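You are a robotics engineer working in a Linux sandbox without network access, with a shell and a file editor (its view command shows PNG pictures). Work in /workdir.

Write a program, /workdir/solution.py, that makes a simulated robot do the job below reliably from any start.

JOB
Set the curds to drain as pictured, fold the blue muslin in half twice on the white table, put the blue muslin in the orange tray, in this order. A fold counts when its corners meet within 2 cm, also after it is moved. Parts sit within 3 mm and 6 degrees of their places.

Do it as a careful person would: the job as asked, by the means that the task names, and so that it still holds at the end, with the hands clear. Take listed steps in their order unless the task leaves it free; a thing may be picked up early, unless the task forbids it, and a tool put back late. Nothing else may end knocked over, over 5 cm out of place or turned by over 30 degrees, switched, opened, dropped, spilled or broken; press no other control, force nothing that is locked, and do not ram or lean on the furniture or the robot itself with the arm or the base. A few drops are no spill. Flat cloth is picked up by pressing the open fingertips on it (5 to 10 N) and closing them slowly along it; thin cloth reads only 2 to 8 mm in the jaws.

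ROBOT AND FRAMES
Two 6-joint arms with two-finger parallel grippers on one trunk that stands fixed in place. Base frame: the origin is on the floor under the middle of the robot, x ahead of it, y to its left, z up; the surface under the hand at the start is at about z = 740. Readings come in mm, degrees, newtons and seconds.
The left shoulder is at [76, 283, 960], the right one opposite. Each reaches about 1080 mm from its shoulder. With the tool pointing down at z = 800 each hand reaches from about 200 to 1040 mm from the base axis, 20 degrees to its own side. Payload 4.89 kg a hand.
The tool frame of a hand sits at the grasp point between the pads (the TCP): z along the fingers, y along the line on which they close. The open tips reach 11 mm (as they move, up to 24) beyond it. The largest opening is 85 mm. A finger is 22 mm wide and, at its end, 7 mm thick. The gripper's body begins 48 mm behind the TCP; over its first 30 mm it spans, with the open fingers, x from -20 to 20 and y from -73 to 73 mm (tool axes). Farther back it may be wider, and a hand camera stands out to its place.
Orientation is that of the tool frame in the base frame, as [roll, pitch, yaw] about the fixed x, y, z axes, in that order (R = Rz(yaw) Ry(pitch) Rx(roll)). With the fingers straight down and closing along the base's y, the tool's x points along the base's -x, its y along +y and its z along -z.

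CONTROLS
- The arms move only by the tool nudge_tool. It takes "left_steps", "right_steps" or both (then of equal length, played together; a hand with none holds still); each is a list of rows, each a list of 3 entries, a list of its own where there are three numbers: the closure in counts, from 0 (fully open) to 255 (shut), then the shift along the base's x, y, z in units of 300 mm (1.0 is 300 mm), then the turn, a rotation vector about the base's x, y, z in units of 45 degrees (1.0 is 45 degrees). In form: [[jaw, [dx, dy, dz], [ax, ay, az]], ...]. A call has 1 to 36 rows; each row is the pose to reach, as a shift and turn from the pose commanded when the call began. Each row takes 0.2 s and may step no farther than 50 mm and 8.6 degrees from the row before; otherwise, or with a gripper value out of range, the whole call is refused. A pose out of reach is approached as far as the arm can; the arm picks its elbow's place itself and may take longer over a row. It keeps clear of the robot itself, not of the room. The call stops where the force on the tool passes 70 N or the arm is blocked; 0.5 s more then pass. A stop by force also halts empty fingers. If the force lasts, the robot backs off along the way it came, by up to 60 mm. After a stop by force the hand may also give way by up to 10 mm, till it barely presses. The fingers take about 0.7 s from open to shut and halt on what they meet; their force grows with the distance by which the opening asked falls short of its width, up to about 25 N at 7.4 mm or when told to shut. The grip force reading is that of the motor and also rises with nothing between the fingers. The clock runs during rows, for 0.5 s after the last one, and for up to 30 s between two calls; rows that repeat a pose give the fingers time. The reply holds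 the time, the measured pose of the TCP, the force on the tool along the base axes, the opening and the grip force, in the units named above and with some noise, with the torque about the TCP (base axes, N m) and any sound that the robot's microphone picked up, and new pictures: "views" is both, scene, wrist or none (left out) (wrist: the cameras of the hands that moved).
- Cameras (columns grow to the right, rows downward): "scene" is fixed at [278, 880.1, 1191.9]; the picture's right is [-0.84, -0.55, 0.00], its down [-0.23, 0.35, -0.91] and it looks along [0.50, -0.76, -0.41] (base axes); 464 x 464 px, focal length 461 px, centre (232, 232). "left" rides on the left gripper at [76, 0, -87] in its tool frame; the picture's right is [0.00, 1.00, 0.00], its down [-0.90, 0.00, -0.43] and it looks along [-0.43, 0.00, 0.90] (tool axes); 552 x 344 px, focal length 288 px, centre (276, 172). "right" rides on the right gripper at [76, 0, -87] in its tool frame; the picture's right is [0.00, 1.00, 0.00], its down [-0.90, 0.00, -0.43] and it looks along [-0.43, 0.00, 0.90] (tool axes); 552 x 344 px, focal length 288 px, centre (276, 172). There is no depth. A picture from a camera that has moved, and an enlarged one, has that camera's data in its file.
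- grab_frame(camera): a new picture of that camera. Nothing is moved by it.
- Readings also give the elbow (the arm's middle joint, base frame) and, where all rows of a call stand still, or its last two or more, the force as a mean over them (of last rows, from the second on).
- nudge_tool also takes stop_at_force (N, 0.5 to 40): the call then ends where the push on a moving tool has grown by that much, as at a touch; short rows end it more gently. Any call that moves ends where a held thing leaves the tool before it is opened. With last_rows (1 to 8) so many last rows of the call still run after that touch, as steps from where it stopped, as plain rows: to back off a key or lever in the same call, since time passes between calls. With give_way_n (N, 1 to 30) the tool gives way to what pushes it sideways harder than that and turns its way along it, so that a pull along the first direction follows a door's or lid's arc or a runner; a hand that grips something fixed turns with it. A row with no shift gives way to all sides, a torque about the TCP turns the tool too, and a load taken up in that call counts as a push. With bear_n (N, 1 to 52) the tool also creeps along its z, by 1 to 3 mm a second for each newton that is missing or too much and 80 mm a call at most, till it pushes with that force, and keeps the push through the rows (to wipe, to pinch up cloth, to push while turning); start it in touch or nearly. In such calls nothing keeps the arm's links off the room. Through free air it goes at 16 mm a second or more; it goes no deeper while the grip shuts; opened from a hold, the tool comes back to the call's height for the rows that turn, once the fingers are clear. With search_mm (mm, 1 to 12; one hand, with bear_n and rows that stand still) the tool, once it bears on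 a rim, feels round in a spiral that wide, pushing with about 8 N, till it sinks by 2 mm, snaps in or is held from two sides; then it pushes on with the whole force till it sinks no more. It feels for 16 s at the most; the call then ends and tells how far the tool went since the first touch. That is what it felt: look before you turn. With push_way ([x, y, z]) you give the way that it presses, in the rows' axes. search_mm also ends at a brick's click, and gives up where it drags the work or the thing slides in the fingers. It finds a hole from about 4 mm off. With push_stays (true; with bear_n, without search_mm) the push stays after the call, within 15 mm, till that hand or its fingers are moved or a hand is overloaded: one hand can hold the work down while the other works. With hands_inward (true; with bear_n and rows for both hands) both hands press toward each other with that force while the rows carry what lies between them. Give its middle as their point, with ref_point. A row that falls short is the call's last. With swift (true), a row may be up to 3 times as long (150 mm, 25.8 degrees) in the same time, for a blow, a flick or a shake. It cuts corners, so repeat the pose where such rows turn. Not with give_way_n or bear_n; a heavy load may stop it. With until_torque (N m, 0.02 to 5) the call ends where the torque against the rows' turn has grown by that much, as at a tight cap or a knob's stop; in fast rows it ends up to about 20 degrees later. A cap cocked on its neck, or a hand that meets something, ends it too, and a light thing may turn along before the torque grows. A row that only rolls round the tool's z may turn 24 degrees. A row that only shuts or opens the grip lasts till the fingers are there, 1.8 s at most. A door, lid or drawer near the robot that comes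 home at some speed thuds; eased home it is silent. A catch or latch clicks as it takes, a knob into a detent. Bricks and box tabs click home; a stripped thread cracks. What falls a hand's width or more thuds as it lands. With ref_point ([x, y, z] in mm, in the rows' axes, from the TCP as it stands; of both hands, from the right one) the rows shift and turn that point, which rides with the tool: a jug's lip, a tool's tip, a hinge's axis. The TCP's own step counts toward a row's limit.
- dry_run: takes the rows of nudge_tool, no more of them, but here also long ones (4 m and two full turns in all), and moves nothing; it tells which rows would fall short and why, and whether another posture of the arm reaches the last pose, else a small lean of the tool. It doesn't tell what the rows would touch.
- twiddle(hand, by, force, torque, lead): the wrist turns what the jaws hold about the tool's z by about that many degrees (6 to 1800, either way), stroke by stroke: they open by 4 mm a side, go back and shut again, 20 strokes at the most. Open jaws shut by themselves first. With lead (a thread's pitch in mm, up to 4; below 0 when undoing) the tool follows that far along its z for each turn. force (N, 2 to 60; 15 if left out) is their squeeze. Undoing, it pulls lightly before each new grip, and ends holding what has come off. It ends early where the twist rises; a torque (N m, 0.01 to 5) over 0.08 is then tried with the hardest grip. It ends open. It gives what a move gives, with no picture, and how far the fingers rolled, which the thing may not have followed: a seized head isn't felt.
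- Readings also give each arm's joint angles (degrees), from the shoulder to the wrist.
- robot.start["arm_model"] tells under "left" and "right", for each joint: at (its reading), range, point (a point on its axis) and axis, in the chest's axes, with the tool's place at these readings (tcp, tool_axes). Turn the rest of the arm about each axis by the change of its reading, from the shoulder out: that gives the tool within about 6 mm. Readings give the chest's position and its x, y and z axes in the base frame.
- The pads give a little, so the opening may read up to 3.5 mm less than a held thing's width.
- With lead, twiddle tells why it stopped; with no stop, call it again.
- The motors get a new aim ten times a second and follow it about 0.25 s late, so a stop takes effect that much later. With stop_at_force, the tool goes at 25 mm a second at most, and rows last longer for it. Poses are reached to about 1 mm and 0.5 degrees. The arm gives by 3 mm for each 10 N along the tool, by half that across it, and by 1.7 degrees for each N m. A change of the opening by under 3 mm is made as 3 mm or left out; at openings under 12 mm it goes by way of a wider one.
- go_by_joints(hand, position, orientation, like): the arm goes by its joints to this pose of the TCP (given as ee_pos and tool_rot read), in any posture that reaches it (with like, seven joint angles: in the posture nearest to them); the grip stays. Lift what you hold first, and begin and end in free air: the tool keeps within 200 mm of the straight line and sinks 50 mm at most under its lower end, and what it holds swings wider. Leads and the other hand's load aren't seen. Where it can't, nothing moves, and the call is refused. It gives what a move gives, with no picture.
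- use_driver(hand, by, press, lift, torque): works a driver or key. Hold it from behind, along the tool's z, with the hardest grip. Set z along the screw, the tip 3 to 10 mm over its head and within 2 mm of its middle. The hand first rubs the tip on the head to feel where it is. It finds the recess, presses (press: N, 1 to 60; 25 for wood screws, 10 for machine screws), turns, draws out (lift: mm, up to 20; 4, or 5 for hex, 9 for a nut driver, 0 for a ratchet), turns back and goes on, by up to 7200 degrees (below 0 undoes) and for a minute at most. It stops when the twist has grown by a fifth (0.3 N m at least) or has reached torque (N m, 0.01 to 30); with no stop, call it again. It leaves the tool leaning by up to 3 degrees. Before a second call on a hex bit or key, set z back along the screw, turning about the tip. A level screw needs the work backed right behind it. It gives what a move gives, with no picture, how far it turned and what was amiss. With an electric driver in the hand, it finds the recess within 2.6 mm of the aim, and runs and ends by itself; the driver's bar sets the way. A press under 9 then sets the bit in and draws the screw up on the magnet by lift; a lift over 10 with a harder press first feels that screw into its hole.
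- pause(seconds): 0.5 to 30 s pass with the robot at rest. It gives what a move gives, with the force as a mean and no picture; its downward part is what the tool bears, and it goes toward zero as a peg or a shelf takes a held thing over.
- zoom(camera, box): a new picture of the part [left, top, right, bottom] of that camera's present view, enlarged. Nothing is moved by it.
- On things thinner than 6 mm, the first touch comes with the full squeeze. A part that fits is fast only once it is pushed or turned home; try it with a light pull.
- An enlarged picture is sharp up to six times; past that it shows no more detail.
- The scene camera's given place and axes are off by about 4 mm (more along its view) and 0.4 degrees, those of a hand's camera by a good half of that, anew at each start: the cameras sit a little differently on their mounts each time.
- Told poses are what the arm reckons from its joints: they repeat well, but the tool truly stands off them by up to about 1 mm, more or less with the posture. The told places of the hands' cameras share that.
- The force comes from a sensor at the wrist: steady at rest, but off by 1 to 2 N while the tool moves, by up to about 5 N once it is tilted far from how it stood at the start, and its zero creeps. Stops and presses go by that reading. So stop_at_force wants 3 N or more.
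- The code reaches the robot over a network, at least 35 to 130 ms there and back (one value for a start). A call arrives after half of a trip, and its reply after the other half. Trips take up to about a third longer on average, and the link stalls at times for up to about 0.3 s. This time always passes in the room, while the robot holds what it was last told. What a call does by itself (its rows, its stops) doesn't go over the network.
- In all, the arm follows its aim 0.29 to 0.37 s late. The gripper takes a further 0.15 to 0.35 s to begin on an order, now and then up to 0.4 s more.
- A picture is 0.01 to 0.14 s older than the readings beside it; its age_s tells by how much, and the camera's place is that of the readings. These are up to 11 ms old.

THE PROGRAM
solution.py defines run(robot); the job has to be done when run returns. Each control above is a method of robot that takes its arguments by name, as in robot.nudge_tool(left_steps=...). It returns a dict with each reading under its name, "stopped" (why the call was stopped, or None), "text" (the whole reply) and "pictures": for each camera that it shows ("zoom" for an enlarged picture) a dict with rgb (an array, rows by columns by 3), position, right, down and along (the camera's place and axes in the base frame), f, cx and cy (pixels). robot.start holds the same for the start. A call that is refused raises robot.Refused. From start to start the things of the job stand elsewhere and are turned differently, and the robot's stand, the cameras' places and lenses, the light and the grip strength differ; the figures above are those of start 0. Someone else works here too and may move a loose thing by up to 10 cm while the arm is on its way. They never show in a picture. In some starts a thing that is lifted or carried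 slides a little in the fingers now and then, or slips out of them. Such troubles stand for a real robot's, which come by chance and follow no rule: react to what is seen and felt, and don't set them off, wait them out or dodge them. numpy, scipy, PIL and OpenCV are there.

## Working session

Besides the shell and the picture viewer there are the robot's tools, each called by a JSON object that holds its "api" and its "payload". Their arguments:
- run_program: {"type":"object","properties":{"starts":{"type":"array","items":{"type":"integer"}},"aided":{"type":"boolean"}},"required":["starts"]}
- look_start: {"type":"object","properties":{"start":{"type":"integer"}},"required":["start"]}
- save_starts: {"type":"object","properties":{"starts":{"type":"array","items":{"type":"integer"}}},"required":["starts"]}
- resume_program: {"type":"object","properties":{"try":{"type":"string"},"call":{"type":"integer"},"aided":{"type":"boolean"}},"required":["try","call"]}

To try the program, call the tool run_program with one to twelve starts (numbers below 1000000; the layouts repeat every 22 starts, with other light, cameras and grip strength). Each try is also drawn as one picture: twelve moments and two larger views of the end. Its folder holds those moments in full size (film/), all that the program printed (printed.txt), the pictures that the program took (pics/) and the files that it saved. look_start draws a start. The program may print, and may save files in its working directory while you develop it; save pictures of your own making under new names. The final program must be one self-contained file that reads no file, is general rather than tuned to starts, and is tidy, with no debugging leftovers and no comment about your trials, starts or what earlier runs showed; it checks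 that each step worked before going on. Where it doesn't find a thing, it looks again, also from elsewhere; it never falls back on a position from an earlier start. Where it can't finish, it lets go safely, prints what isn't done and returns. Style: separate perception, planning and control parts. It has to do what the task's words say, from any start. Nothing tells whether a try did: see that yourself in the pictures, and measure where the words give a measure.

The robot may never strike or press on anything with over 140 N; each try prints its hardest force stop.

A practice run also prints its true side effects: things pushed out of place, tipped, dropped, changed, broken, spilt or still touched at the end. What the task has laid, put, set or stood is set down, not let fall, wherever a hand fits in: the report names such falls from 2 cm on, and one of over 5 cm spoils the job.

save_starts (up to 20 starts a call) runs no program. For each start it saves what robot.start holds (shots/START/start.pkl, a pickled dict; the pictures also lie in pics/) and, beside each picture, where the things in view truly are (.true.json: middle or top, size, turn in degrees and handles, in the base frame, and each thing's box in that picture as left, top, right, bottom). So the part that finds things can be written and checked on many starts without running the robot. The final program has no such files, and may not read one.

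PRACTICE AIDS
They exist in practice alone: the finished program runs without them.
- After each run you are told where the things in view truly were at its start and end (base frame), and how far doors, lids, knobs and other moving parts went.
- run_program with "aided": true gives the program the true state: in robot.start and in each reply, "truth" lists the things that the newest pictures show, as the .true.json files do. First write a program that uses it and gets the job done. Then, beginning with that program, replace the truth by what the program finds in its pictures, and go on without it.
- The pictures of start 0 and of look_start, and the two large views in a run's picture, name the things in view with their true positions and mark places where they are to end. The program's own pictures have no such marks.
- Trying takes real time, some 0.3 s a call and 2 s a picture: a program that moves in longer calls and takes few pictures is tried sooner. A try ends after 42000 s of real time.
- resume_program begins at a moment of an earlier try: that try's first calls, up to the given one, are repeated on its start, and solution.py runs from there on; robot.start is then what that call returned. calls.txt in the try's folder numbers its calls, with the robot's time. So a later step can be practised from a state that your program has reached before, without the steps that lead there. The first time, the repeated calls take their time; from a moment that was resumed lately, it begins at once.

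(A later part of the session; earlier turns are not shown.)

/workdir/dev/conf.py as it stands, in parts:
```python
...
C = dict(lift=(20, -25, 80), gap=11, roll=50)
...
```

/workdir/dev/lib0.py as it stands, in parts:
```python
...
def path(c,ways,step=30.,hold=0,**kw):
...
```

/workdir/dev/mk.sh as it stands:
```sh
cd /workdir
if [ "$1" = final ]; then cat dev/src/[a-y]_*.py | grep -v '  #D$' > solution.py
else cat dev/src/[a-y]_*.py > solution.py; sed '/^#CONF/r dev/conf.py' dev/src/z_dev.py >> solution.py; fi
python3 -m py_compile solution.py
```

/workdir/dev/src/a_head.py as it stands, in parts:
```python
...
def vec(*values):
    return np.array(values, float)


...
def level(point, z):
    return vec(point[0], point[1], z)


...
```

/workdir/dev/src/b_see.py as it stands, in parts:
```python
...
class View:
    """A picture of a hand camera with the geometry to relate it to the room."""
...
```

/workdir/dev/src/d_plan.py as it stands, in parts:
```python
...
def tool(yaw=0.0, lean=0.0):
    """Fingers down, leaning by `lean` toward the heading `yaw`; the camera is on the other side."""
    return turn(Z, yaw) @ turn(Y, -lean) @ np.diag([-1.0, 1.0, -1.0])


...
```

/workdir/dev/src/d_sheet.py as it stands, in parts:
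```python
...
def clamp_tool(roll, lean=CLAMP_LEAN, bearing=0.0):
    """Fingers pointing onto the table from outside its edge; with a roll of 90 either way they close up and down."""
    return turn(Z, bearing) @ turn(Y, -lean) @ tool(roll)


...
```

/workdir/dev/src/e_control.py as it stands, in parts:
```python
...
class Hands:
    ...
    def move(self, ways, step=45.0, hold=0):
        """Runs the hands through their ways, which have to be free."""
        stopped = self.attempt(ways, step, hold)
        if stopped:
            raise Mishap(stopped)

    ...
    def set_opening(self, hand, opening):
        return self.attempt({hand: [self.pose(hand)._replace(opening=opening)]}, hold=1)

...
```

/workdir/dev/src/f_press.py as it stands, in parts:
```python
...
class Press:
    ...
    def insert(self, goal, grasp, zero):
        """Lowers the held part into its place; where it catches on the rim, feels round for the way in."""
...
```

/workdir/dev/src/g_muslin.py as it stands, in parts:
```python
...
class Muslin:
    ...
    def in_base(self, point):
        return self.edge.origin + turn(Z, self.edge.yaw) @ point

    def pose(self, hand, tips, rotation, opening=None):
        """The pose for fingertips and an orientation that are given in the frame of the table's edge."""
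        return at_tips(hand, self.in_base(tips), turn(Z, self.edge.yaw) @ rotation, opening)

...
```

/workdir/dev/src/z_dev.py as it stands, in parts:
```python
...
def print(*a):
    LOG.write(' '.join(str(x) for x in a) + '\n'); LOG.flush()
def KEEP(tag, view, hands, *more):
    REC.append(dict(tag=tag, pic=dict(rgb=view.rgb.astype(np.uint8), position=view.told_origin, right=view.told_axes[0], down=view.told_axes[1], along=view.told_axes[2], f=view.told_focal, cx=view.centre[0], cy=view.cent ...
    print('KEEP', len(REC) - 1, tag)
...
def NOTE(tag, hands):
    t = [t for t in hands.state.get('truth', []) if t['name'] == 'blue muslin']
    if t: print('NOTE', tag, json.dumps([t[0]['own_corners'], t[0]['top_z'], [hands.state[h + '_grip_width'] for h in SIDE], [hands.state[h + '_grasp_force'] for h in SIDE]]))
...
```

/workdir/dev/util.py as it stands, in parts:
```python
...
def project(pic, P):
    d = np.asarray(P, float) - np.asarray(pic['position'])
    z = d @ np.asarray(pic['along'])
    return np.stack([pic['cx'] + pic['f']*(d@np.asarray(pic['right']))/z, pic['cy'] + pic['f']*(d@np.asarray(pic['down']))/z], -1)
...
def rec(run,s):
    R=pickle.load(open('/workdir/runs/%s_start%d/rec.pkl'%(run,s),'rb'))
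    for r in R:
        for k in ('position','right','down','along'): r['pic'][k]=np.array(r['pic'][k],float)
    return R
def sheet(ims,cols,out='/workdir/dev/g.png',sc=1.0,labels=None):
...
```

```bash
cd /workdir && cat dev/src/a_head.py dev/src/d_plan.py dev/res_head.py dev/res_body.py dev/mkres.sh dev/c4.py dev/c3.py dev/st.py dev/c1.py
```

```text
"""Sets the curds to drain, folds the muslin in half twice and lays it in the tray.

Lengths are in mm, angles in degrees, and places in the robot's base frame.
The file has four parts: perception, planning, control, and the steps of the job.
"""
import itertools
import math
from collections import namedtuple

import cv2
import numpy as np
from scipy import ndimage
from scipy.optimize import least_squares
from scipy.spatial.transform import Rotation

X, Y, Z = np.eye(3)
TABLE = 740.0
COLOURS = ("green", "yellow", "red")

# A round outline: its colour, its radius, its lower and upper end above the part's foot,
# for a hole the colour that lies around it, and whether the pale ground shows through its middle.
Round = namedtuple("Round", "colour radius low high within hollow", defaults=(None, False))
RING = {colour: Round(colour, 33.5, 8.0, 20.0, hollow=True) for colour in COLOURS}
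BAR_HOLE = Round("shade", 7.5, 12.0, 12.0, "wood")
PITCH = 86.0

# A kind of part: the outline it is known by, its width in the jaws, the heights above its foot of the
# fingertips and of the pads' middle, and the heights of its foot where it enters its place and where it rests.
Kind = namedtuple("Kind", "outline width tips pads entry seat")
KINDS = {
    **{colour + " mould": Kind(Round(colour, 29.0, 0.0, 60.0), 58.0, 30.0, 46.0, 760.0, 748.0) for colour in COLOURS},
    "follower": Kind(Round("dark", 25.0, 0.0, 5.0), 13.0, 30.0, 46.0, 808.0, 792.0),
    "bar": Kind(BAR_HOLE, 30.0, 2.5, 7.0, 852.0, 811.0),
    "weight": Kind(Round("black", 7.25, 19.0, 19.0, "pale"), 42.0, 3.0, 13.0, 852.0, 823.0),
}
Part = namedtuple("Part", "kind foot direction")

TRAY_SIDE, TRAY_HEIGHT, TRAY_FLOOR = 220.0, 30.0, 4.0
Box = namedtuple("Box", "centre size yaw")
# The table's edge toward the robot. In its frame x leads onto the table, y along it to the left and z up.
Edge = namedtuple("Edge", "origin yaw")


class Trouble(Exception):
    """The job cannot go on."""


class Mishap(Trouble):
    """A step did not work out, but may be tried again."""


def vec(*values):
    return np.array(values, float)


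def unit(v):
    return v / np.linalg.norm(v)


def turn(axis, degrees):
    return Rotation.from_rotvec(np.asarray(axis, float) * degrees, degrees=True).as_matrix()


def heading(v):
    return math.degrees(math.atan2(v[1], v[0]))


def toward(degrees):
    return turn(Z, degrees) @ X


def level(point, z):
    return vec(point[0], point[1], z)


def apart(a, b):
    """Distance between two places as seen from above."""
    return math.hypot(a[0] - b[0], a[1] - b[1])


def circle(count):
    angles = np.linspace(0, 2 * np.pi, count, endpoint=False)
    return np.stack([np.cos(angles), np.sin(angles), 0 * angles], 1)


# ------------------------------------------------------------------ planning

# A pose of the TCP, with the opening to reach there (None keeps the opening).
Pose = namedtuple("Pose", "position rotation opening", defaults=(None,))
Post = namedtuple("Post", "place radius top")
Grasp = namedtuple("Grasp", "pick_yaw place_yaw lean")
SIDE = {"left": 1, "right": -1}
HOVER = 125.0
FINGER_GAP = 6.0
CLAMP_LEAN = 60.0
SHUT_TIPS = 24.0
# A part is carried less high over the table than over other things: having slid, it still clears them.
OVER_TABLE, OVER_THINGS = 10.0, 16.0
# The second fold: share of the way, rise as a share of the way, roll of the right hand and of the left.
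FOLD_ARC = ((0.01, 0.1, 76, 0), (0.07, 0.23, 54, 0), (0.22, 0.35, 24, 0), (0.48, 0.4, -5, -4), (0.69, 0.35, -30, -7),
            (0.86, 0.24, -58, -10), (0.955, 0.13, -80, -13), (0.99, 0.05, -87, -14), (1, 0, -90, -15))


def tool(yaw=0.0, lean=0.0):
    """Fingers down, leaning by `lean` toward the heading `yaw`; the camera is on the other side."""
    return turn(Z, yaw) @ turn(Y, -lean) @ np.diag([-1.0, 1.0, -1.0])


def tip_length(opening):
    """How far the fingertips reach beyond the TCP."""
    return math.sqrt(57.15 ** 2 - (opening / 2 - 4.8) ** 2) - 32.0


def spare_reach(hand, position, rotation):
    """By how much the arm could stretch farther than this pose needs."""
    wrist = position - 242.1 * rotation[:, 2] - vec(60, 420 * SIDE[hand], 960)
    swing = math.atan2(wrist[1], wrist[0]) + SIDE[hand] * math.asin(min(1.0, 134 / math.hypot(*wrist[:2])))
    normal = vec(-math.sin(swing), math.cos(swing), 0)
    forearm_end = wrist - 100 * unit(np.cross(rotation[:, 2], normal))
    return 817 - np.linalg.norm(forearm_end - normal * (forearm_end @ normal))


def yaw_of(rotation):
    return heading(-rotation[:, 0])


def upright(yaw):
    """The axes, as rows, of a part that stands upright under a hand with this yaw."""
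    return turn(Z, yaw + 180).T


class Hold(namedtuple("Hold", "foot frame")):
    """A part's foot and axes in the frame of the tool that holds it."""

    @classmethod
    def meant(cls, kind, lean):
        spec, rotation = KINDS[kind], tool(0, lean)
        rise = spec.pads - spec.tips - 11 * math.sin(math.radians(lean))
        depth = tip_length(spec.width) - rise / math.cos(math.radians(lean))
        return cls(depth * Z - spec.pads * Z @ rotation, upright(0) @ rotation)

    def slid(self, kind, seat):
        """This hold after the part has moved in the fingers as `measure_held` tells it."""
        pads, tilt = KINDS[kind].pads * Z, turn(Y, -seat[2]).T
        return Hold(self.foot + (pads - pads @ tilt + seat[1] * Z - seat[0] * X) @ self.frame, tilt @ self.frame)

    def pose_for(self, foot, yaw, opening=None):
        """The pose of the hand in which the part stands upright at `foot`."""
        rotation = upright(yaw).T @ self.frame
        return Pose(foot - rotation @ self.foot, rotation, opening)

    def part_at(self, pose):
        return pose.position + pose.rotation @ self.foot, self.frame @ pose.rotation.T


def posts_of(part):
    """A part as upright cylinders that the hand must keep clear of."""
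    foot = part.foot
    if part.kind == "bar":
        return [Post(foot + toward(part.direction) * along, 18.0, foot[2] + 12) for along in np.linspace(-94, 94, 13)]
    if part.kind == "follower":
        return [Post(foot, 25.0, foot[2] + 5), Post(foot, 12.0, foot[2] + 20), Post(foot, 7.0, foot[2] + 60)]
    spec = KINDS[part.kind]
    return [Post(foot, spec.width / 2, foot[2] + (20 if part.kind == "weight" else 60))]


def hand_points(opening):
    """Points on the outside of the fingers, the knuckles and the camera, in the tool's frame."""
    tip, half = tip_length(opening), opening / 2
    points = [(x, side * y, z) for x in (-11, 0, 11) for side in (-1, 1)
              for y, z in ((half, tip), (half + 8, tip), (half + 18, tip - 30), (min(half + 38, 75), tip - 45))]
    return np.array(points + [(x, y, -78) for x in (55, 77, 99) for y in (-22, 0, 22)], float)


def gaps_to(points, posts):
    """For each point and post the gap as seen from above, and the point's height over the post's top."""
    places, radii, tops = (np.array(column) for column in zip(*posts))
    return np.linalg.norm(points[..., None, :2] - places[:, :2], axis=-1) - radii, points[..., 2:] - tops


def clearance(pose, opening, posts):
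    """The least gap between the posts and a hand that is lowered into the pose."""
    return np.maximum(*gaps_to(pose.position + hand_points(opening) @ pose.rotation.T, posts)).min()


def choose_grasp(part, goal, posts):
    """The hand's yaw for picking and placing and its lean, the same for both, so that the part stays upright."""
    spec = KINDS[part.kind]

    def best_yaw(thing, hold, rise, opening):
        yaws = np.arange(-90, 91, 10.0)
        if part.kind == "bar":
            yaws = [yaw for yaw in thing.direction + 180 * np.arange(-2, 3) if abs(yaw) < 125]
        costs = [(math.inf, 0.0)]
        for yaw in yaws:
            pose = hold.pose_for(thing.foot, yaw)
            if spare_reach("left", pose.position + rise * Z, pose.rotation) > 6:
                costs.append((12 * max(0.0, 8 - clearance(pose, opening, posts)) + 0.1 * abs(yaw), yaw))
        return min(costs)

    options = []
    for lean in np.arange(0, 37, 3.0):
        hold = Hold.meant(part.kind, lean)
        pick = best_yaw(part, hold, HOVER, spec.width + 2 * FINGER_GAP)
        place = best_yaw(goal, hold, 75.0, spec.width + 8)
        options.append((pick[0] + place[0] + 0.6 * lean, Grasp(pick[1], place[1], lean)))
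    total, grasp = min(options)
    if total == math.inf:
        raise Trouble(f"the {part.kind} is out of reach")
    return grasp


def carry_way(kind, hold, start, end, yaws, posts):
    """Poses that carry a part from over `start` to over `end`: low, and around other things rather than over them."""
    spec = KINDS[kind]
    body = np.vstack([circle(12) * (25.0 if kind == "follower" else spec.width / 2), 0 * Z])
    if kind == "bar":
        body = np.array([(x, y, 0) for x in np.linspace(-106, 106, 11) for y in (-15, 15)])
    hand = (hand_points(spec.width) - hold.foot) @ hold.frame.T
    shares = np.linspace(0, 1, 25)
    headings = yaws[0] + (yaws[1] - yaws[0]) * shares
    frames = np.array([upright(yaw) for yaw in headings])

    def lowest(track, points):
        gap, over = gaps_to((track * vec(1, 1, 0))[:, None] + points @ frames, posts)
        return np.where(gap < 7, OVER_THINGS - over, 0).max(axis=(1, 2))

    tracks = []
    for bow in itertools.product(np.linspace(-120, 120, 7), repeat=2):
        bend = (start + end) / 2 + vec(*bow, 0) * 1.5
        track = np.outer((1 - shares) ** 2, start) + np.outer(2 * shares * (1 - shares), bend) + np.outer(shares ** 2, end)
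        strides = np.linalg.norm(np.gradient(track[:, :2], axis=0), axis=1)
        astray = max(0.0, track[:, 0].max() - max(start[0], end[0]), min(start[0], end[0]) - track[:, 0].min())
        under = np.maximum(lowest(track, body) - TABLE, 0)
        tracks.append((strides @ (1 + 6 * (under > 0) + under / 10) + 20 * astray, track, np.cumsum(strides)))
    _, track, distance = min(tracks, key=lambda option: option[0])
    need = np.maximum(lowest(track, np.vstack([body, hand])), TABLE + OVER_TABLE + 3 * shares)
    need[0], need[-1] = max(need[0], start[2] + OVER_TABLE), max(need[-1], end[2])
    heights = (need - 2 * np.maximum(np.abs(distance[:, None] - distance) - 14, 0)).max(1)
    heights = np.minimum(np.maximum.accumulate(heights), np.maximum.accumulate(heights[::-1])[::-1])
    return [hold.pose_for(level(point, z), yaw) for point, z, yaw in zip(track, heights, headings)]


def SNAP(hands, tag, cams=("right",)):
    for h in cams:
        KEEP('s ' + tag, hands.look(h), hands)
    NOTE(tag, hands)
def _run(robot):
    hands = Hands(robot); m = Muslin(hands); m.edge = Edge(vec(601, 0, 740), 0.0); m.side = 293.0; T = TUNE
    hands.asked = {h: 0.0 for h in SIDE}
    tips = lambda h: m.from_edge(hands.pose(h).position + 24 * hands.pose(h).rotation[:, 2])
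    corner_end, crease_end = tips("right"), tips("left"); mirror = -118
    BODY(hands, m, T, corner_end, crease_end, mirror)
def BODY(hands, self, T, corner_end, crease_end, mirror):
    SNAP(hands, "arc", ("right", "left"))
    hands.set_opening("left", T["gape"])
    SNAP(hands, "gape", ("right", "left"))
    swept = level(crease_end - T["sweep"] * Y + T["slack_end"] * X, T["low"])
    hands.move({"left": [self.pose("left", swept, tool())]}, 15.0)
    SNAP(hands, "swept", ("right", "left"))
    hands.move({"left": [self.pose("left", swept + 45 * Z, tool()), self.pose("left", vec(70, mirror + 20, 190), tool(), 85.0)]}, 35.0)
    SNAP(hands, "left")
    hands.set_opening("right", 16.0)
    SNAP(hands, "open")
    hands.move({"right": [self.pose("right", corner_end + vec(x, 0, z), clamp_tool(-90), opening)
                          for x, z, opening in ((-15, -2, None), (-50, -4, None), (-58, -14, 45.0))]}, 25.0)
    SNAP(hands, "fold2")
cd /workdir; sh dev/mk.sh; cat dev/res_head.py dev/res_body.py >> solution.py; python3 -m py_compile solution.py
import sys,glob,re; sys.path.insert(0,'/workdir/dev')
from util import *
ims=[];lab=[]
for a in sys.argv[1:]:
    run,s=a.split(':')
    for r in rec(run,int(s)):
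        if r['tag'].startswith('s '): ims.append(r['pic']['rgb'][40:300,130:450]); lab.append(s+r['tag'][1:])
sheet(ims,3,sc=1.3,labels=lab)
import sys,glob,json,numpy as np
f=lambda v:'('+','.join('%d'%round(x) for x in v)+')'
for run in sys.argv[1].split(','):
  for d in sorted(glob.glob('/workdir/runs/%s_start*'%run),key=lambda s:int(s.split('start')[1])):
    out=[]
    for l in open(d+'/log.txt'):
        if not l.startswith('NOTE'): continue
        _,tag,j=l.split(' ',2); C,top,w,F=json.loads(j); C=np.array(C)
        if tag in ('clampA','pinchB','arc','open','fold2','clamp4'): out.append('%s%s%s'%(tag[:2],f(C[0]-C[3]),'w%.1f'%w[1] if tag in('clampA','arc') else ''))
    print(run,d.split('start')[1],' '.join(out))
import sys,glob,json,re,itertools,numpy as np
np.set_printoptions(precision=0,suppress=True,linewidth=200)
tags=sys.argv[2].split(',') if len(sys.argv)>2 else None
f=lambda v:'('+','.join('%d'%round(x) for x in v)+')'
for d in sorted(glob.glob('/workdir/runs/%s_start*'%sys.argv[1]),key=lambda s:int(s.split('start')[1])):
    out=[]
    for l in open(d+'/log.txt'):
        if l.startswith('VAR'): out.append(l[4:].strip().replace("'","").replace(': ','='))
        if l.startswith('Trying') or 'Trouble:' in l or 'Mishap:' in l or 'Error' in l or l.startswith('Not done'): out.append('<'+l.strip()[-50:]+'>')
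        if not l.startswith('NOTE'): continue
        _,tag,j=l.split(' ',2); C,top,w,F=json.loads(j); C=np.array(C)
        if tags and tag not in tags: continue
        A=(C[0]+C[3])/2; B=(C[1]+C[2])/2; sp=max(np.linalg.norm(a-b) for a,b in itertools.combinations(C,2))
        if tag in('lift','lay'): out.append('%s dA%s dB%s w%s F%s'%(tag,f(C[0]-C[3]),f(C[1]-C[2]),w,f(F)))
        elif tag=='fold1': out.append('%s A%s B%s dA%s dB%s'%(tag,f(A-[601,0,741]),f(B-[601,0,741]),f(C[0]-C[3]),f(C[1]-C[2]))); B1=B
        elif tag in('clampA','pinchB'): out.append('%s B+%s w%s'%(tag,f((B-B1)[:2]),w[tag=='clampA']))
        elif tag=='mid': out.append('B+%s'%f((B-B1)[:2]))
        elif tag in('hang','laid','gape','end'): out.append('%s *%.0f* e%s%s'%(tag,sp,f(A-B),' w%s'%w[1] if tag=='hang' else ' top%d'%top if tag=='end' else ''))
        else: out.append('%s *%.0f* e%s'%(tag,sp,f(A-B))+(' B%s dA%s dB%s'%(f((B-[601,0,741])[::2]),f(C[0]-C[3]),f(C[1]-C[2])) if tag=='fold2' else ' w%s'%w[1] if tag=='clamp4' else ''))
    L=[l for l in open(d+'/log.txt') if 'T cloth tray' in l or 'T orange tray' in l]
    if len(L)>1: out.append('TRAYMOVED')
    print(d.split('start')[1]+':',' | '.join(out))
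import sys,glob,re; sys.path.insert(0,'/workdir/dev')
from util import *
run=sys.argv[1]; ims=[];lab=[]
for d in sorted(glob.glob('/workdir/runs/%s_start*'%run),key=lambda s:int(s.split('start')[1])):
    s=int(d.split('start')[1])
    q=[r for r in rec(run,s) if r['tag']=='folded']
    if len(q)>1: ims.append(rect(q[-1]['pic'],(660,-205),748,115,0.8)); lab.append(s)
    L=open(d+'/log.txt').read().split('\n')
    i=[k for k,l in enumerate(L) if l.startswith('NOTE clampA')]
    if not i: continue
    out=[]
    for l in L[i[0]:]:
        if l.startswith('NOTE arc'): break
        m=re.match(r'#\d+ \S+ left \[(.*?)\] \[.*?\] F \[(.*?)\] w (\S+) (\S+)',l)
        if m and float(m[3])<15: out.append('F(%s) w%s/%s'%(','.join('%d'%round(float(x)) for x in m[2].split(',')),m[3],int(float(m[4]))))
    print(s,' | '.join(out))
sheet(ims,4,labels=lab)
```

```bash
cd /workdir && cat dev/src/b_see.py dev/src/c_map.py
```

```text
# ---------------------------------------------------------------- perception

# Hue range and least saturation of each colour, after white balance.
HUES = {"red": (-14, 15, 0.33), "orange": (17, 34, 0.4), "wood": (27, 40, 0.28),
        "yellow": (40, 56, 0.33), "green": (90, 150, 0.17), "blue": (195, 226, 0.28)}


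class View:
    """A picture of a hand camera with the geometry to relate it to the room."""

    def __init__(self, picture, opening, mount=np.zeros(7)):
        self.rgb = np.asarray(picture["rgb"], np.float32)
        self.told_origin = np.array(picture["position"], float)
        self.told_axes = np.array([picture[name] for name in ("right", "down", "along")], float)
        self.told_focal = picture["f"]
        self.centre = vec(picture["cx"], picture["cy"])
        self.opening = opening
        self.masks = {}
        self.remount(mount)

    def remount(self, mount):
        """Applies the camera's shift (mm) and turn (degrees) on its mount and its lens's error (percent)."""
        self.origin = self.told_origin + mount[:3] @ self.told_axes
        self.axes = Rotation.from_rotvec(mount[3:6], degrees=True).as_matrix() @ self.told_axes
        self.focal = self.told_focal * (1 + mount[6] / 100)

    def project(self, points):
        local = (np.asarray(points) - self.origin) @ self.axes.T
        return self.centre + self.focal * local[..., :2] / np.maximum(local[..., 2:], 1.0)

    def rays(self, pixels):
        return (np.asarray(pixels) - self.centre) / self.focal @ self.axes[:2] + self.axes[2]

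    def on_level(self, pixels, z):
        rays = self.rays(pixels)
        return self.origin + rays * (z - self.origin[2]) / rays[..., 2:]

    def shows(self, pixels):
        """Whether pixels lie in the picture and are not hidden by the fingers."""
        size = vec(*self.rgb.shape[1::-1])
        slope = (pixels - self.centre) / self.focal
        hidden = (slope[..., 1] > 0.07) & (np.abs(slope[..., 0]) > (self.opening / 2 - 2) / 137)
        return np.all((pixels > 2) & (pixels < size - 2), axis=-1) & ~hidden

    @staticmethod
    def sample(image, pixels):
        return ndimage.map_coordinates(image, [pixels[..., 1] - 0.5, pixels[..., 0] - 0.5], order=1, mode="nearest")

    def mask(self, colour):
        """1 where the picture has that colour, else 0."""
        if not self.masks:
            smooth = cv2.GaussianBlur(self.rgb, (0, 0), 0.7)
            pixels = smooth[::4, ::4].reshape(-1, 3)
            grey = pixels[np.ptp(pixels, axis=1) <= 0.2 * pixels.max(1) + 1]
            grey = grey if len(grey) > 200 else np.full((1, 3), pixels.max())
            white = np.median(grey[grey.sum(1) >= np.percentile(grey.sum(1), 70)], axis=0)
            balanced = smooth / white.astype(np.float32)
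            hue, saturation, value = cv2.split(cv2.cvtColor(balanced, cv2.COLOR_RGB2HSV))
            hue = (hue + 60) % 360 - 60
            for name, (first, last, least) in HUES.items():
                self.masks[name] = (hue > first) & (hue < last) & (saturation > least) & (value > 0.15)
            blueness = balanced[..., 2] - balanced[..., 0]
            fringe = ndimage.binary_dilation(self.masks["blue"], iterations=2)
            self.masks["blue"] |= fringe & (blueness > 0.45 * ndimage.maximum_filter(blueness, 7))
            self.masks["shade"] = value < 0.58
            self.masks["black"] = value < 0.45
            self.masks["dark"] = (value < 0.52) & (saturation < 0.26) | (value < 0.15)
            self.masks["pale"] = (value > 0.56) & (saturation < 0.17)
        return self.masks[colour].astype(np.float32)


def outline_match(view, shape, feet):
    """How well the outline of a shape standing at each of the feet shows in a view (1 at best),
    and the share of that outline which is in sight."""
    spokes = circle(16)
    facing_away = (feet - view.origin) @ spokes.T + shape.radius > 0
    centres = feet[:, None] + np.where(facing_away, shape.high, shape.low)[..., None] * Z

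    blur = np.maximum(1.0, 0.95 * np.linalg.norm(feet - view.origin, axis=1) / view.focal)[:, None, None]

    def at(gap):
        return view.project(centres + spokes * (shape.radius + gap))

    own = view.mask(shape.colour)
    seen = view.shows(at(-2.5)) & view.shows(at(3.0))
    if shape.within:
        around = np.minimum(*(view.sample(view.mask(shape.within), at(gap)) for gap in (4.0, 5.5)))
        unbroken = np.sort(np.where(seen, around, 1.0), axis=1)[:, :4].mean(1, keepdims=True)
        match = view.sample(own, at(-3.5)) * unbroken
    else:
        core = view.sample(view.mask("pale"), at(-0.75 * shape.radius)).mean(1, keepdims=True)
        inward = 2.0 if shape.hollow else 2.5 * blur
        match = view.sample(own, at(-inward)) * (1 - view.sample(own, at(3.5 * blur)))
        match *= core if shape.hollow else 1 - core
    return (match * seen).sum(1) / np.maximum(seen.sum(1), 1), seen.mean(1)


def find_round(views, shape, middle, reach, step, least=0.6):
    """Feet of all shapes within `reach` of `middle`, the best match first."""
    ticks = np.arange(-reach, reach + step / 2, step)
    feet = np.stack(np.meshgrid(middle[0] + ticks, middle[1] + ticks, [middle[2]], indexing="ij"), -1).reshape(-1, 3)
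    total, weight = np.zeros(len(feet)), np.zeros(len(feet))
    rim = feet[:, None] + circle(4) * (shape.radius - 2.5) + Z * shape.high
    hopeful = np.any([view.sample(view.mask(shape.colour), view.project(rim)).sum(1) > 1.5 for view in views], axis=0)
    for view in views:
        match, share = outline_match(view, shape, feet[hopeful])
        share = np.where(share > 0.55, share, 0.0)
        total[hopeful] += match * share
        weight[hopeful] += share
    score = ndimage.gaussian_filter((total / np.maximum(weight, 0.8)).reshape(len(ticks), -1), 1.0 / step)
    peaks = np.flatnonzero((score == ndimage.maximum_filter(score, 5)) & (score > least))
    found = []
    for index in peaks[np.argsort(-score.flat[peaks])]:
        if all(apart(feet[index], other) > 2 * max(shape.radius, 15.0) - 8 for other, _ in found):
            found.append((feet[index], score.flat[index]))
    return found


def edge_pixels(view, points, outward, span):
    """For each point the pixel, within `span` along `outward`, where a part gives way to a paler ground."""
    offsets = np.linspace(-span, span, int(span * 16) + 1)
    pixels = view.project(points[:, None] + outward[:, None] * offsets[:, None])
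    profile = view.sample(cv2.GaussianBlur(view.rgb.min(axis=2), (0, 0), 1.0), pixels)
    rise = ndimage.gaussian_filter1d(profile, 2.0, axis=1, order=1, mode="nearest")
    best = rise.argmax(1)
    rows = np.arange(len(points))
    strength = rise[rows, best]
    good = view.shows(pixels).all(1) & (best > 1) & (best < len(offsets) - 2)
    if good.any():
        good &= strength > 0.35 * np.median(strength[good])
    return pixels[rows, best][good]


def outline_pixels(view, shape, foot, span=3.0):
    spokes = circle(120)
    facing_away = spokes @ (foot - view.origin) + shape.radius > 0
    points = foot + spokes * shape.radius + np.where(facing_away, shape.high, shape.low)[:, None] * Z
    return edge_pixels(view, points, spokes, span)


def outline_gaps(view, pixels, shape, foot, axis=Z):
    """By how much the lines of sight through the pixels miss the outline of a shape."""
    rays = view.rays(pixels)
    start = view.origin - foot
    drift = rays / (rays @ axis)[:, None] - axis
    base = start - axis * (start @ axis) - drift * (start @ axis)
    height = np.clip(-(base * drift).sum(1) / ((drift * drift).sum(1) + 1e-9), shape.low, shape.high)
    return np.linalg.norm(base + drift * height[:, None], axis=1) - shape.radius


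def refine_round(view, shape, foot):
    """The foot of an upright shape to a fraction of a millimetre, or None if its outline does not fit."""
    for span in (3.5, 1.5):
        pixels = outline_pixels(view, shape, foot, span)
        if len(pixels) < 40:
            return None
        fit = least_squares(lambda q: outline_gaps(view, pixels, shape, vec(q[0], q[1], foot[2])) - q[2],
                            [foot[0], foot[1], 0.0], loss="cauchy", f_scale=0.25)
        foot = vec(fit.x[0], fit.x[1], foot[2])
    return foot if np.sum(np.abs(fit.fun) < 0.6) >= 40 and abs(fit.x[2]) < 1.5 else None


def find_plate(view, middle, reach):
    """The three rings in their row on the plate, by colour, or None."""
    found = [find_round([view], RING[colour], middle, reach, 2.0, 0.25)[:3] for colour in COLOURS]
    rows = []
    for trio in itertools.product(*found):
        spans = sorted(apart(a[0], b[0]) for a, b in itertools.combinations(trio, 2))
        if np.abs(np.array(spans) - vec(1, 1, 2) * PITCH).max() < 7:
            rows.append((sum(score for _, score in trio), [foot for foot, _ in trio]))
    return dict(zip(COLOURS, max(rows, key=lambda row: row[0])[1])) if rows else None


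def calibrate(sightings):
    """The camera's mount errors and the rings' places that best agree with all sightings.
    A sighting is a view, a ring's colour and where that ring seemed to be in it."""
    edges = [(view, colour, outline_pixels(view, RING[colour], foot, 1.5)) for view, colour, foot in sightings]
    seen = {colour: foot for _, colour, foot in sightings}
    spread = vec(2.5, 2.5, 4.0, 0.2, 0.2, 0.2, 1.0)
    order = sorted(COLOURS, key=lambda colour: seen[colour][0])

    def places(q):
        return {colour: vec(q[7], q[8], TABLE) + toward(q[9]) * PITCH * (k - 1) for k, colour in enumerate(order)}

    def gaps(q):
        parts = [0.3 * q[:7] / spread]
        for view, colour, pixels in edges:
            view.remount(q[:7])
            parts.append(outline_gaps(view, pixels, RING[colour], places(q)[colour]) - q[10])
        return np.concatenate(parts)

    first = [0] * 7 + list(seen[order[1]][:2]) + [heading(seen[order[2]] - seen[order[0]]), 0]
    fit = least_squares(gaps, first, loss="soft_l1", f_scale=0.3)
    if np.median(np.abs(fit.fun)) > 0.4:
        raise Trouble("the rings on the plate could not be measured")
    return fit.x[:7], places(fit.x)


def find_bars(views, middle, reach, step):
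    """Bars near `middle`, each known by its three holes in a row."""
    holes = [foot for foot, _ in find_round(views, BAR_HOLE, middle, reach, step)]
    bars = []
    for centre in holes:
        ends = [hole for hole in holes if abs(apart(hole, centre) - PITCH) < 7]
        if len(ends) == 2 and abs(apart(*ends) - 2 * PITCH) < 8:
            bars.append(Part("bar", centre, heading(ends[1] - ends[0])))
    return bars


def find_parts(views, kind, middle, reach, step=2.5):
    """Parts of one kind that stand within `reach` of `middle`, on the level of `middle`."""
    if kind == "bar":
        return find_bars(views, middle, reach + PITCH, step)
    return [Part(kind, foot, 0.0) for foot, _ in find_round(views, KINDS[kind].outline, middle, reach, step)]


def from_above(views, image_of, middle, reach):
    """The places of a level square in steps of a millimetre, and what each view shows there (NaN if nothing)."""
    ticks = np.arange(-reach, reach + 1.0)
    places = middle + ticks[:, None, None] * X + ticks[:, None] * Y
    layers = []
    for view in views:
        pixels = view.project(places)
        layers.append(np.where(view.shows(pixels), view.sample(image_of(view), pixels), np.nan))
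    return places, np.array(layers)


def find_patch(views, colour, middle, reach):
    """The outline of the largest patch of a colour on the level of `middle` (None if there is none),
    and whether all of it is in sight."""
    places, layers = from_above(views, lambda view: view.mask(colour), middle, reach)
    seen = np.isfinite(layers).sum(0)
    patch = (np.nansum(layers, axis=0) > 0.5 * seen).astype(np.uint8)
    patch = cv2.morphologyEx(patch, cv2.MORPH_OPEN, np.ones((3, 3)))
    contours = cv2.findContours(patch, cv2.RETR_EXTERNAL, cv2.CHAIN_APPROX_NONE)[0]
    if not contours or max(map(cv2.contourArea, contours)) < 2000:
        return None, False
    columns, rows = max(contours, key=cv2.contourArea)[:, 0].T
    return places[rows, columns], ndimage.binary_erosion(seen > 0, iterations=3)[rows, columns].all()


def box_of(outline):
    """The smallest rectangle around an outline, with a yaw of at most 45 degrees."""
    centre, size, angle = cv2.minAreaRect(outline[:, :2].astype(np.float32))
    quarters = round(angle / 90)
    return Box(vec(*centre, outline[0, 2]), vec(*size)[::-1 if quarters % 2 else 1], angle - 90 * quarters)


def corners_of(outline, yaw=0.0):
    """The corners of a four-sided outline: near left, near right, far right, far left."""
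    corners = []
    for diagonal in (135, 225, 315, 45):
        extent = outline @ toward(yaw + diagonal)
        corners.append(outline[extent > extent.max() - 1.0].mean(0))
    return np.array(corners)


def find_table_edge(views, beside):
    """The table's edge between the robot and a place on the table, or None."""
    places, layers = from_above(views, lambda view: view.rgb.mean(2) / view.rgb.max(), level(beside, TABLE) - 160 * X, 160)
    steps = ndimage.gaussian_filter(layers, (0, 1.5, 3.0), order=(0, 1, 0))
    steps = np.abs(np.nan_to_num(steps))
    points = np.vstack([places[step.argmax(0), np.arange(step.shape[1])][step.max(0) > 0.02] for step in steps])
    best = np.zeros(0, bool)
    for first, second in itertools.combinations(points[::max(1, len(points) // 25)], 2):
        if apart(first, second) > 50:
            on_line = np.abs((points - first) @ np.cross(unit(second - first), Z)) < 1.5
            best = on_line if on_line.sum() > best.sum() else best
    if best.sum() < 120:
        return None
    slope, offset = np.polyfit(points[best, 1], points[best, 0], 1)
    return Edge(vec(offset, 0, TABLE), -math.degrees(math.atan(slope)))


def find_tray(view, middle, reach):
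    """The tray's rim, or None. Part of it may be out of sight or behind the muslin."""
    places, layers = from_above([view], lambda view: (2 * view.mask("orange") - 1) * (1 - view.mask("blue")),
                                level(middle, TABLE + TRAY_HEIGHT), reach)
    places, orange = places[::2, ::2], np.nan_to_num(layers[0, ::2, ::2])
    ticks = np.arange(-176, 177, 2.0)
    offsets = ticks[:, None, None] * X + ticks[:, None] * Y
    fits = []
    for yaw in np.arange(-45, 45, 2.0):
        inward = TRAY_SIDE / 2 - np.abs(offsets @ turn(Z, yaw)).max(-1)
        rim = np.sign(inward) * (np.abs(inward) < 14)
        match = cv2.filter2D(orange, -1, rim / np.abs(rim).sum(), borderType=cv2.BORDER_CONSTANT)
        best = np.unravel_index(match.argmax(), match.shape)
        fits.append((match[best], yaw, best))
    match, yaw, best = max(fits)
    print("TRAY", round(match, 2), places[best], yaw)  #D
    return Box(places[best], vec(TRAY_SIDE, TRAY_SIDE), yaw) if match > 0.3 else None


def shows_tray(view, tray):
    """Whether the rim, as far as it is in sight, still runs where it did."""
    spokes = circle(48) / np.abs(circle(48)).max(1, keepdims=True) @ turn(Z, tray.yaw).T
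    pixels = view.project([tray.centre + spokes * (TRAY_SIDE / 2 + gap) for gap in (-14, 14)])
    inside, outside = view.sample(view.mask("orange"), pixels)
    seen = np.all(view.shows(pixels) & (view.sample(view.mask("blue"), pixels) < 0.5), axis=0)
    print("RIM", seen.sum(), (inside - outside)[seen].sum())  #D
    return (inside - outside)[seen].sum() >= 0.55 * seen.sum()
```

```bash
cd /workdir && cat > dev/d1.py <<'E'
import sys,glob,json,itertools,numpy as np
f=lambda v:'('+','.join('%d'%round(x) for x in v)+')'
tags=sys.argv[2].split(',')
for run in sys.argv[1].split(','):
  for d in sorted(glob.glob('/workdir/runs/%s_start*'%run),key=lambda s:int(s.split('start')[1])):
    out=[]
    for l in open(d+'/log.txt'):
        if not l.startswith('NOTE'): continue
        _,tag,j=l.split(' ',2); C,top,w,F=json.loads(j); C=np.array(C)
        sp=max(np.linalg.norm(a-b) for a,b in itertools.combinations(C,2))
        if tag in tags: out.append('%s *%d* %s'%(tag[:4],round(sp),''.join(f(C[i]-C[2]) for i in (1,0,3))))
    print(run,d.split('start')[1],' | '.join(out))
E
python3 dev/d1.py 028 arc,fold2,clamp4,end; python3 dev/c3.py 028; cat dev/util.py | head -60
```

```text
028 0 arc *27* (-1,4,5)(2,3,27)(6,3,26) | fold *9* (0,4,1)(-2,-1,1)(1,2,9) | clam *6* (-1,3,0)(-3,-2,3)(-1,1,2) | end *9* (0,4,1)(2,1,1)(5,6,5)
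028 1 arc *29* (-2,4,6)(2,2,29)(6,2,26) | fold *19* (-2,4,5)(-6,1,18)(3,-4,17) | clam *15* (-3,2,1)(-11,7,4)(-3,-6,4) | end *20* (1,2,3)(-6,8,5)(7,-7,2)
028 2 arc *28* (-2,4,5)(5,-2,27)(10,-2,25) | fold *13* (0,4,2)(-3,-8,-1)(1,-3,10) | clam *14* (-3,3,1)(-4,-10,6)(-1,-4,4) | end *14* (-3,1,1)(8,-7,0)(3,4,4)
028 3 arc *22* (-1,5,0)(3,-2,21)(7,-1,19) | fold *11* (-1,5,1)(-3,-5,4)(2,-2,7) | clam *10* (-2,4,1)(-2,-6,4)(1,-3,3) | end *11* (4,3,1)(-2,-6,1)(8,-5,4)
028 4 arc *28* (-1,3,5)(3,2,28)(8,-1,26) | fold *21* (0,4,4)(-6,-2,17)(0,-14,14) | clam *23* (-2,4,1)(-11,3,5)(-9,-16,10) | end *19* (0,4,1)(-4,1,8)(8,-13,6)
028 5 arc *26* (-2,4,4)(3,3,26)(7,3,24) | fold *13* (0,4,1)(-5,0,-2)(-3,4,10) | clam *7* (-2,3,1)(-5,-2,5)(-4,3,4) | end *10* (-2,4,1)(-1,-2,1)(-2,7,4)
028 6 arc *28* (-2,5,5)(1,2,28)(4,3,27) | fold *12* (-1,5,4)(-8,1,9)(-2,-4,10) | clam *14* (-3,4,1)(-11,3,5)(-4,-9,7) | end *20* (2,4,1)(-6,9,2)(3,-9,0)
028 7 arc *22* (0,4,1)(2,5,21)(6,6,19) | fold *10* (-1,4,1)(-6,6,5)(2,1,4) | clam *13* (-1,4,0)(-7,10,1)(0,-1,1) | end *19* (2,3,1)(-5,11,2)(11,1,1)
028 8 arc *27* (-1,5,2)(3,12,24)(7,12,22) | fold *14* (-2,4,2)(-1,6,3)(2,10,9) | clam *7* (-2,2,1)(-3,4,2)(0,7,1) | end *14* (3,3,1)(3,4,2)(10,6,7)
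028 9 arc *28* (-1,4,6)(3,4,28)(8,3,26) | fold *12* (-1,4,1)(-6,-1,-2)(-5,4,9) | clam *9* (-2,4,1)(-6,-3,6)(-6,4,5) | end *11* (-2,4,0)(-3,-4,1)(0,6,5)
028 10 arc *28* (-1,5,5)(3,1,28)(8,-1,26) | fold *11* (-1,5,1)(-2,-4,0)(-1,-1,10) | clam *10* (-3,4,2)(-3,-6,4)(-6,-2,6) | end *9* (-3,2,1)(3,-4,1)(-3,2,4)
028 11 arc *25* (0,4,2)(5,4,24)(9,2,22) | fold *10* (0,4,1)(1,0,2)(3,1,9) | clam *7* (-1,4,0)(0,-2,3)(2,0,2) | end *11* (-4,4,1)(3,3,1)(4,10,4)
028 0 cl(-3,7,2)w2.0 pi(-2,5,5) ar(-4,0,1)w2.0 op(-5,-2,-1) fo(-3,-3,-8) cl(-2,-3,1)
028 1 cl(-4,6,3)w2.0 pi(-3,4,5) ar(-4,0,3)w2.0 op(-7,4,3) fo(-9,5,1) cl(-8,13,0)
028 2 cl(-4,6,2)w2.0 pi(-2,3,5) ar(-5,0,2)w2.0 op(-6,-3,0) fo(-4,-5,-11) cl(-3,-6,2)
028 3 cl(-3,6,3)w2.0 pi(-2,2,5) ar(-4,-1,2)w2.0 op(-5,-2,0) fo(-5,-3,-3) cl(-3,-3,1)
028 4 cl(-5,5,3)w2.0 pi(-4,4,5) ar(-5,3,2)w2.0 op(-4,11,3) fo(-6,12,3) cl(-2,19,-5)
028 5 cl(-4,6,3)w2.0 pi(-2,4,4) ar(-4,0,2)w2.0 op(-5,-3,-1) fo(-2,-4,-12) cl(-1,-5,1)
028 6 cl(-4,7,2)w2.1 pi(-1,4,5) ar(-3,-1,1)w2.1 op(-3,3,-2) fo(-6,5,-1) cl(-7,12,-2)
028 7 cl(-3,6,2)w2.0 pi(-1,3,6) ar(-4,-1,2)w2.0 op(-6,4,3) fo(-8,5,1) cl(-7,11,0)
028 8 cl(-3,6,2)w2.0 pi(-2,4,5) ar(-4,0,2)w2.0 op(-5,-1,-3) fo(-3,-4,-6) cl(-3,-3,1)
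028 9 cl(-4,6,3)w1.9 pi(-4,4,5) ar(-5,1,2)w1.9 op(-6,-2,-1) fo(-1,-5,-11) cl(0,-7,1)
028 10 cl(-4,6,2)w2.0 pi(-3,3,5) ar(-5,2,2)w2.0 op(-4,0,-2) fo(-1,-3,-10) cl(3,-4,-2)
028 11 cl(-3,6,3)w1.9 pi(-2,2,6) ar(-4,2,2)w1.9 op(-3,0,0) fo(-2,-1,-7) cl(-2,-2,1)
import json, numpy as np, cv2, glob
from PIL import Image
def loadpic(fn):
    fn=fn.replace('.png','')
    p=json.load(open(fn+'.json'))
    for k in ('position','right','down','along'): p[k]=np.array(p[k],float)
    p['rgb']=np.array(Image.open(fn+'.png').convert('RGB')); return p
def project(pic, P):
    d = np.asarray(P, float) - np.asarray(pic['position'])
    z = d @ np.asarray(pic['along'])
    return np.stack([pic['cx'] + pic['f']*(d@np.asarray(pic['right']))/z, pic['cy'] + pic['f']*(d@np.asarray(pic['down']))/z], -1)
def back(pic,uv,z):
    uv=np.asarray(uv,float)
    d=pic['along']+((uv[...,0:1]-pic['cx'])*pic['right']+(uv[...,1:2]-pic['cy'])*pic['down'])/pic['f']
    return pic['position']+d*((z-pic['position'][2])/d[...,2:3])
def rect(pic,c,z,half,res):
    n=int(2*half/res); g=(np.arange(n)-(n-1)/2)*res
    X,Y=np.meshgrid(c[0]+g,c[1]+g,indexing='ij')
    uv=project(pic,np.stack([X,Y,np.full_like(X,z)],-1)).astype(np.float32)-0.5
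    return cv2.remap(pic['rgb'],uv[...,0],uv[...,1],cv2.INTER_LINEAR)
def lastrun(k=-1): return sorted(glob.glob('/workdir/runs/*'))[k]
import pickle
def rec(run,s):
    R=pickle.load(open('/workdir/runs/%s_start%d/rec.pkl'%(run,s),'rb'))
    for r in R:
        for k in ('position','right','down','along'): r['pic'][k]=np.array(r['pic'][k],float)
    return R
def sheet(ims,cols,out='/workdir/dev/g.png',sc=1.0,labels=None):
    ims=[cv2.resize(np.ascontiguousarray(i),None,fx=sc,fy=sc,interpolation=cv2.INTER_AREA) if sc!=1 else np.ascontiguousarray(i).copy() for i in ims]
    h=max(i.shape[0] for i in ims); w=max(i.shape[1] for i in ims)
    W=np.zeros((h*((len(ims)+cols-1)//cols),w*cols,3),np.uint8)
    for n,i in enumerate(ims):
        if labels: cv2.putText(i,str(labels[n]),(3,12),cv2.FONT_HERSHEY_SIMPLEX,0.42,(255,0,255),1)
        W[h*(n//cols):h*(n//cols)+i.shape[0],w*(n%cols):w*(n%cols)+i.shape[1]]=i
    Image.fromarray(W).save(out)
```

```bash
cd /workdir && cat > dev/d2.py <<'E'
import sys,glob,json,itertools,numpy as np
for run in sys.argv[1].split(','):
  out=[]
  for d in sorted(glob.glob('/workdir/runs/%s_start*'%run),key=lambda s:int(s.split('start')[1])):
    N={}
    try: L=open(d+'/log.txt')
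    except: continue
    for l in L:
        if l.startswith('NOTE'):
            _,tag,j=l.split(' ',2); N[tag]=json.loads(j)
    if 'fold2' not in N or 'clampA' not in N: continue
    C=np.array(N['fold2'][0]); d2=C[0]-C[3]
    e=np.array(N['end'][0]) if 'end' in N else None
    out.append('%s:F%d y%d z%d%s'%(d.split('start')[1],N['clampA'][3][1],d2[1],d2[2],'' if e is None else ' ez%d'%(e[0]-e[3])[2]))
  print(run,' | '.join(out))
E
python3 dev/d2.py 017,018,019,020,021,022,023,024,025,026,027,028
```

```text
017 
018 
019 
020 
021 0:F25 y-8 z-6 ez-2 | 1:F28 y-18 z-31 ez-28 | 2:F29 y-2 z-6 ez-3 | 3:F40 y-1 z-4 ez-4 | 4:F30 y0 z-3 ez-3 | 5:F31 y-3 z-4 ez-2 | 6:F33 y-2 z-3 ez-3 | 7:F35 y-5 z-2 ez-3 | 8:F26 y-3 z-5 ez0 | 9:F30 y-6 z-10 ez-3 | 10:F28 y-5 z-5 ez-3 | 11:F22 y2 z-5 ez-3
022 0:F25 y-7 z-7 ez-3 | 1:F29 y-7 z-6 ez3 | 2:F29 y-4 z-2 ez-2 | 3:F40 y3 z-6 ez-2 | 4:F30 y-2 z-8 ez-4 | 5:F31 y4 z-1 ez1 | 6:F32 y-5 z-3 ez-2 | 7:F35 y-5 z-8 ez-3 | 8:F26 y5 z-3 ez-1 | 9:F30 y-4 z-5 ez-2 | 10:F28 y-1 z-4 ez-2
023 1:F29 y-3 z-5 ez-3 | 2:F28 y-4 z-6 ez-3 | 3:F40 y-4 z-7 ez-2 | 4:F30 y6 z0 ez0 | 5:F31 y0 z-4 ez-3 | 6:F33 y-2 z-7 ez-3 | 7:F36 y-8 z-6 ez-3 | 8:F26 y-3 z-8 ez-5 | 9:F31 y-7 z-6 ez-3 | 10:F28 y6 z-3 ez-2 | 11:F22 y4 z-2 ez-1
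024 0:F25 y2 z-4 ez-3 | 1:F29 y6 z3 ez1 | 2:F29 y11 z1 | 5:F32 y-4 z-4 ez-3 | 6:F30 y-15 z-23 ez-5 | 7:F35 y-7 z-8 ez-2 | 9:F30 y-8 z-6 ez-3 | 12:F35 y3 z-5 ez-2 | 13:F19 y4 z-1 ez0 | 14:F32 y1 z-5 ez-1 | 15:F23 y-2 z0 ez-1
025 0:F24 y13 z1 ez1 | 1:F28 y-6 z2 | 2:F28 y-8 z-18 ez0 | 3:F40 y-15 z-9
026 0:F24 y-3 z0 | 1:F29 y0 z-1 | 2:F29 y0 z-3 | 3:F41 y2 z-5 | 4:F30 y3 z-5 | 5:F32 y1 z-3 | 6:F32 y-4 z-4 | 7:F36 y3 z-2 | 8:F25 y1 z-8 | 9:F30 y-6 z-7 | 10:F29 y-4 z-9 | 11:F23 y9 z0
027 0:F24 y-5 z-7 ez-3 | 1:F28 y4 z-3 ez-1 | 2:F29 y-2 z-3 ez-3 | 3:F39 y-1 z-5 ez-4 | 4:F31 y-1 z-9 | 5:F31 y2 z-2 ez2 | 6:F32 y-4 z-11 ez-3 | 7:F35 y5 z1 ez1 | 8:F26 y-2 z-9 ez-3 | 9:F30 y3 z0 ez1 | 10:F28 y-3 z-9 ez-2 | 11:F23 y-2 z-9 ez-3
028 0:F24 y-3 z-8 ez-4 | 1:F29 y5 z1 ez3 | 2:F28 y-5 z-11 ez-4 | 3:F41 y-3 z-3 ez-3 | 4:F30 y12 z3 ez2 | 5:F31 y-4 z-12 ez-3 | 6:F33 y5 z-1 ez2 | 7:F35 y5 z1 ez1 | 8:F25 y-4 z-6 ez-5 | 9:F30 y-5 z-11 ez-4 | 10:F28 y-3 z-10 ez-3 | 11:F22 y-1 z-7 ez-3
```

```bash
cd /workdir && cat > dev/res_body.py <<'E'
def ZOOM(hands, tag, cam, P, half):
    robot = hands.robot
    pic = robot.grab_frame(camera=cam)['pictures'][cam]; v = View(pic, 85); u, w = v.project(P); H, W = v.rgb.shape[:2]
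    r = half * pic['f'] / np.linalg.norm(P - pic['position']); rx = min(max(r, W / 12), W / 2); ry = rx * H / W
    u = np.clip(u, rx, W - rx); w = np.clip(w, ry, H - ry)
    KEEP('z ' + tag + ' ' + cam, View(robot.zoom(camera=cam, box=[int(u - rx), int(w - ry), int(u + rx), int(w + ry)])['pictures']['zoom'], 85), hands)
def BODY(hands, self, T, corner_end, crease_end, mirror):
    P = self.in_base(corner_end + vec(10, 20, -5))
    hands.set_opening("left", T["gape"])
    swept = level(crease_end - T["sweep"] * Y + T["slack_end"] * X, T["low"])
    hands.move({"left": [self.pose("left", swept, tool())]}, 15.0)
    hands.move({"left": [self.pose("left", swept + 45 * Z, tool()), self.pose("left", corner_end + vec(110, 20, 130), tool(0), 85.0)]}, 35.0)
    def views(tag):
        ZOOM(hands, tag, "right", P, 90); ZOOM(hands, tag, "left", P, 90); ZOOM(hands, tag, "scene", P, 90); NOTE(tag, hands)
    views("left")
    hands.set_opening("right", 16.0)
    views("open")
    hands.move({"right": [self.pose("right", corner_end + vec(x, 0, z), clamp_tool(-90), opening)
                          for x, z, opening in ((-15, -2, None), (-50, -4, None), (-58, -14, 45.0))]}, 25.0)
    views("fold2")
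E
sh dev/mkres.sh
cat > dev/c5.py <<'E'
import sys,glob,re; sys.path.insert(0,'/workdir/dev')
from util import *
ims=[];lab=[]
for a in sys.argv[1:]:
    run,s=a.split(':')
    for r in rec(run,int(s)):
        if r['tag'].startswith('z '):
            im=r['pic']['rgb']
            if im.shape[0]==im.shape[1]: h=im.shape[0]; im=im[int(h*.19):int(h*.81)]
            ims.append(cv2.resize(im,(500,312),interpolation=cv2.INTER_AREA)); lab.append(s+r['tag'][1:])
sheet(ims,3,labels=lab)
E
```

```text
(no output)
```

{"api": "resume_program", "payload": {"try": "runs/028_start4", "call": 49, "aided": true}}

```text
start 4: the program ran to its end; ended at 110 s after 23 calls; force stops 0; side effects: none; picture: runs/030_start4/film.png
truly, at the start (base frame, mm): green curd mould middle [850.0, 182.0, 770.0], turned -93.0 degrees; stemmed follower middle [752.0, 331.0, 770.0], turned -62.0 degrees; ring weight middle [841.0, 433.0, 750.0], turned -109.0 degrees; yellow curd mould middle [941.0, 187.0, 770.0], turned -105.0 degrees; stemmed follower middle [855.0, 262.0, 770.0], turned -91.0 degrees; ring weight middle [864.0, 361.0, 750.0], turned -74.0 degrees; red curd mould middle [765.0, 194.0, 770.0], turned -88.0 degrees; stemmed follower middle [945.0, 280.0, 770.0], turned -70.0 degrees; ring weight middle [970.0, 400.0, 750.0], turned -108.0 degrees; pressing bar middle [661.0, 228.0, 746.0], turned -76.0 degrees; blue muslin middle [836.0, -121.0, 740.0], its own corners [[681.0, 38.0, 741.0], [678.0, -265.0, 741.0], [982.0, -273.0, 741.0], [984.0, 30.0, 742.0]], 100% lying open; white table top [950.0, -70.0, 740.0], turned -90.0 degrees; cloth tray top [872.0, -462.0, 744.0], turned -65.0 degrees
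truly, at the end (base frame, mm): green curd mould middle [850.0, 182.0, 770.0], turned -93.0 degrees; stemmed follower middle [752.0, 331.0, 770.0], turned -62.0 degrees; ring weight middle [841.0, 433.0, 750.0], turned -109.0 degrees; yellow curd mould middle [941.0, 187.0, 770.0], turned -105.0 degrees; stemmed follower middle [855.0, 262.0, 770.0], turned -91.0 degrees; ring weight middle [864.0, 361.0, 750.0], turned -74.0 degrees; red curd mould middle [765.0, 194.0, 770.0], turned -88.0 degrees; stemmed follower middle [945.0, 280.0, 770.0], turned -70.0 degrees; ring weight middle [970.0, 400.0, 750.0], turned -108.0 degrees; pressing bar middle [661.0, 228.0, 746.0], turned -76.0 degrees; blue muslin middle [655.0, -213.0, 745.0], its own corners [[575.0, -269.0, 751.0], [580.0, -263.0, 738.0], [580.0, -267.0, 735.0], [581.0, -281.0, 748.0]], 26% lying open; white table top [950.0, -70.0, 740.0], turned -90.0 degrees; cloth tray top [872.0, -462.0, 744.0], turned -65.0 degrees; orange tray middle [872.0, -462.0, 755.0], turned -65.0 degrees
```

```bash
cd /workdir && python3 dev/c5.py 030:4 && python3 dev/d1.py 030 left,open,fold2
```

```text
030 4 left *26* (1,3,4)(7,-1,25)(13,-3,22) | open *25* (0,4,4)(-2,-1,25)(2,-12,22) | fold *21* (0,4,3)(-5,-2,16)(1,-14,13)
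```

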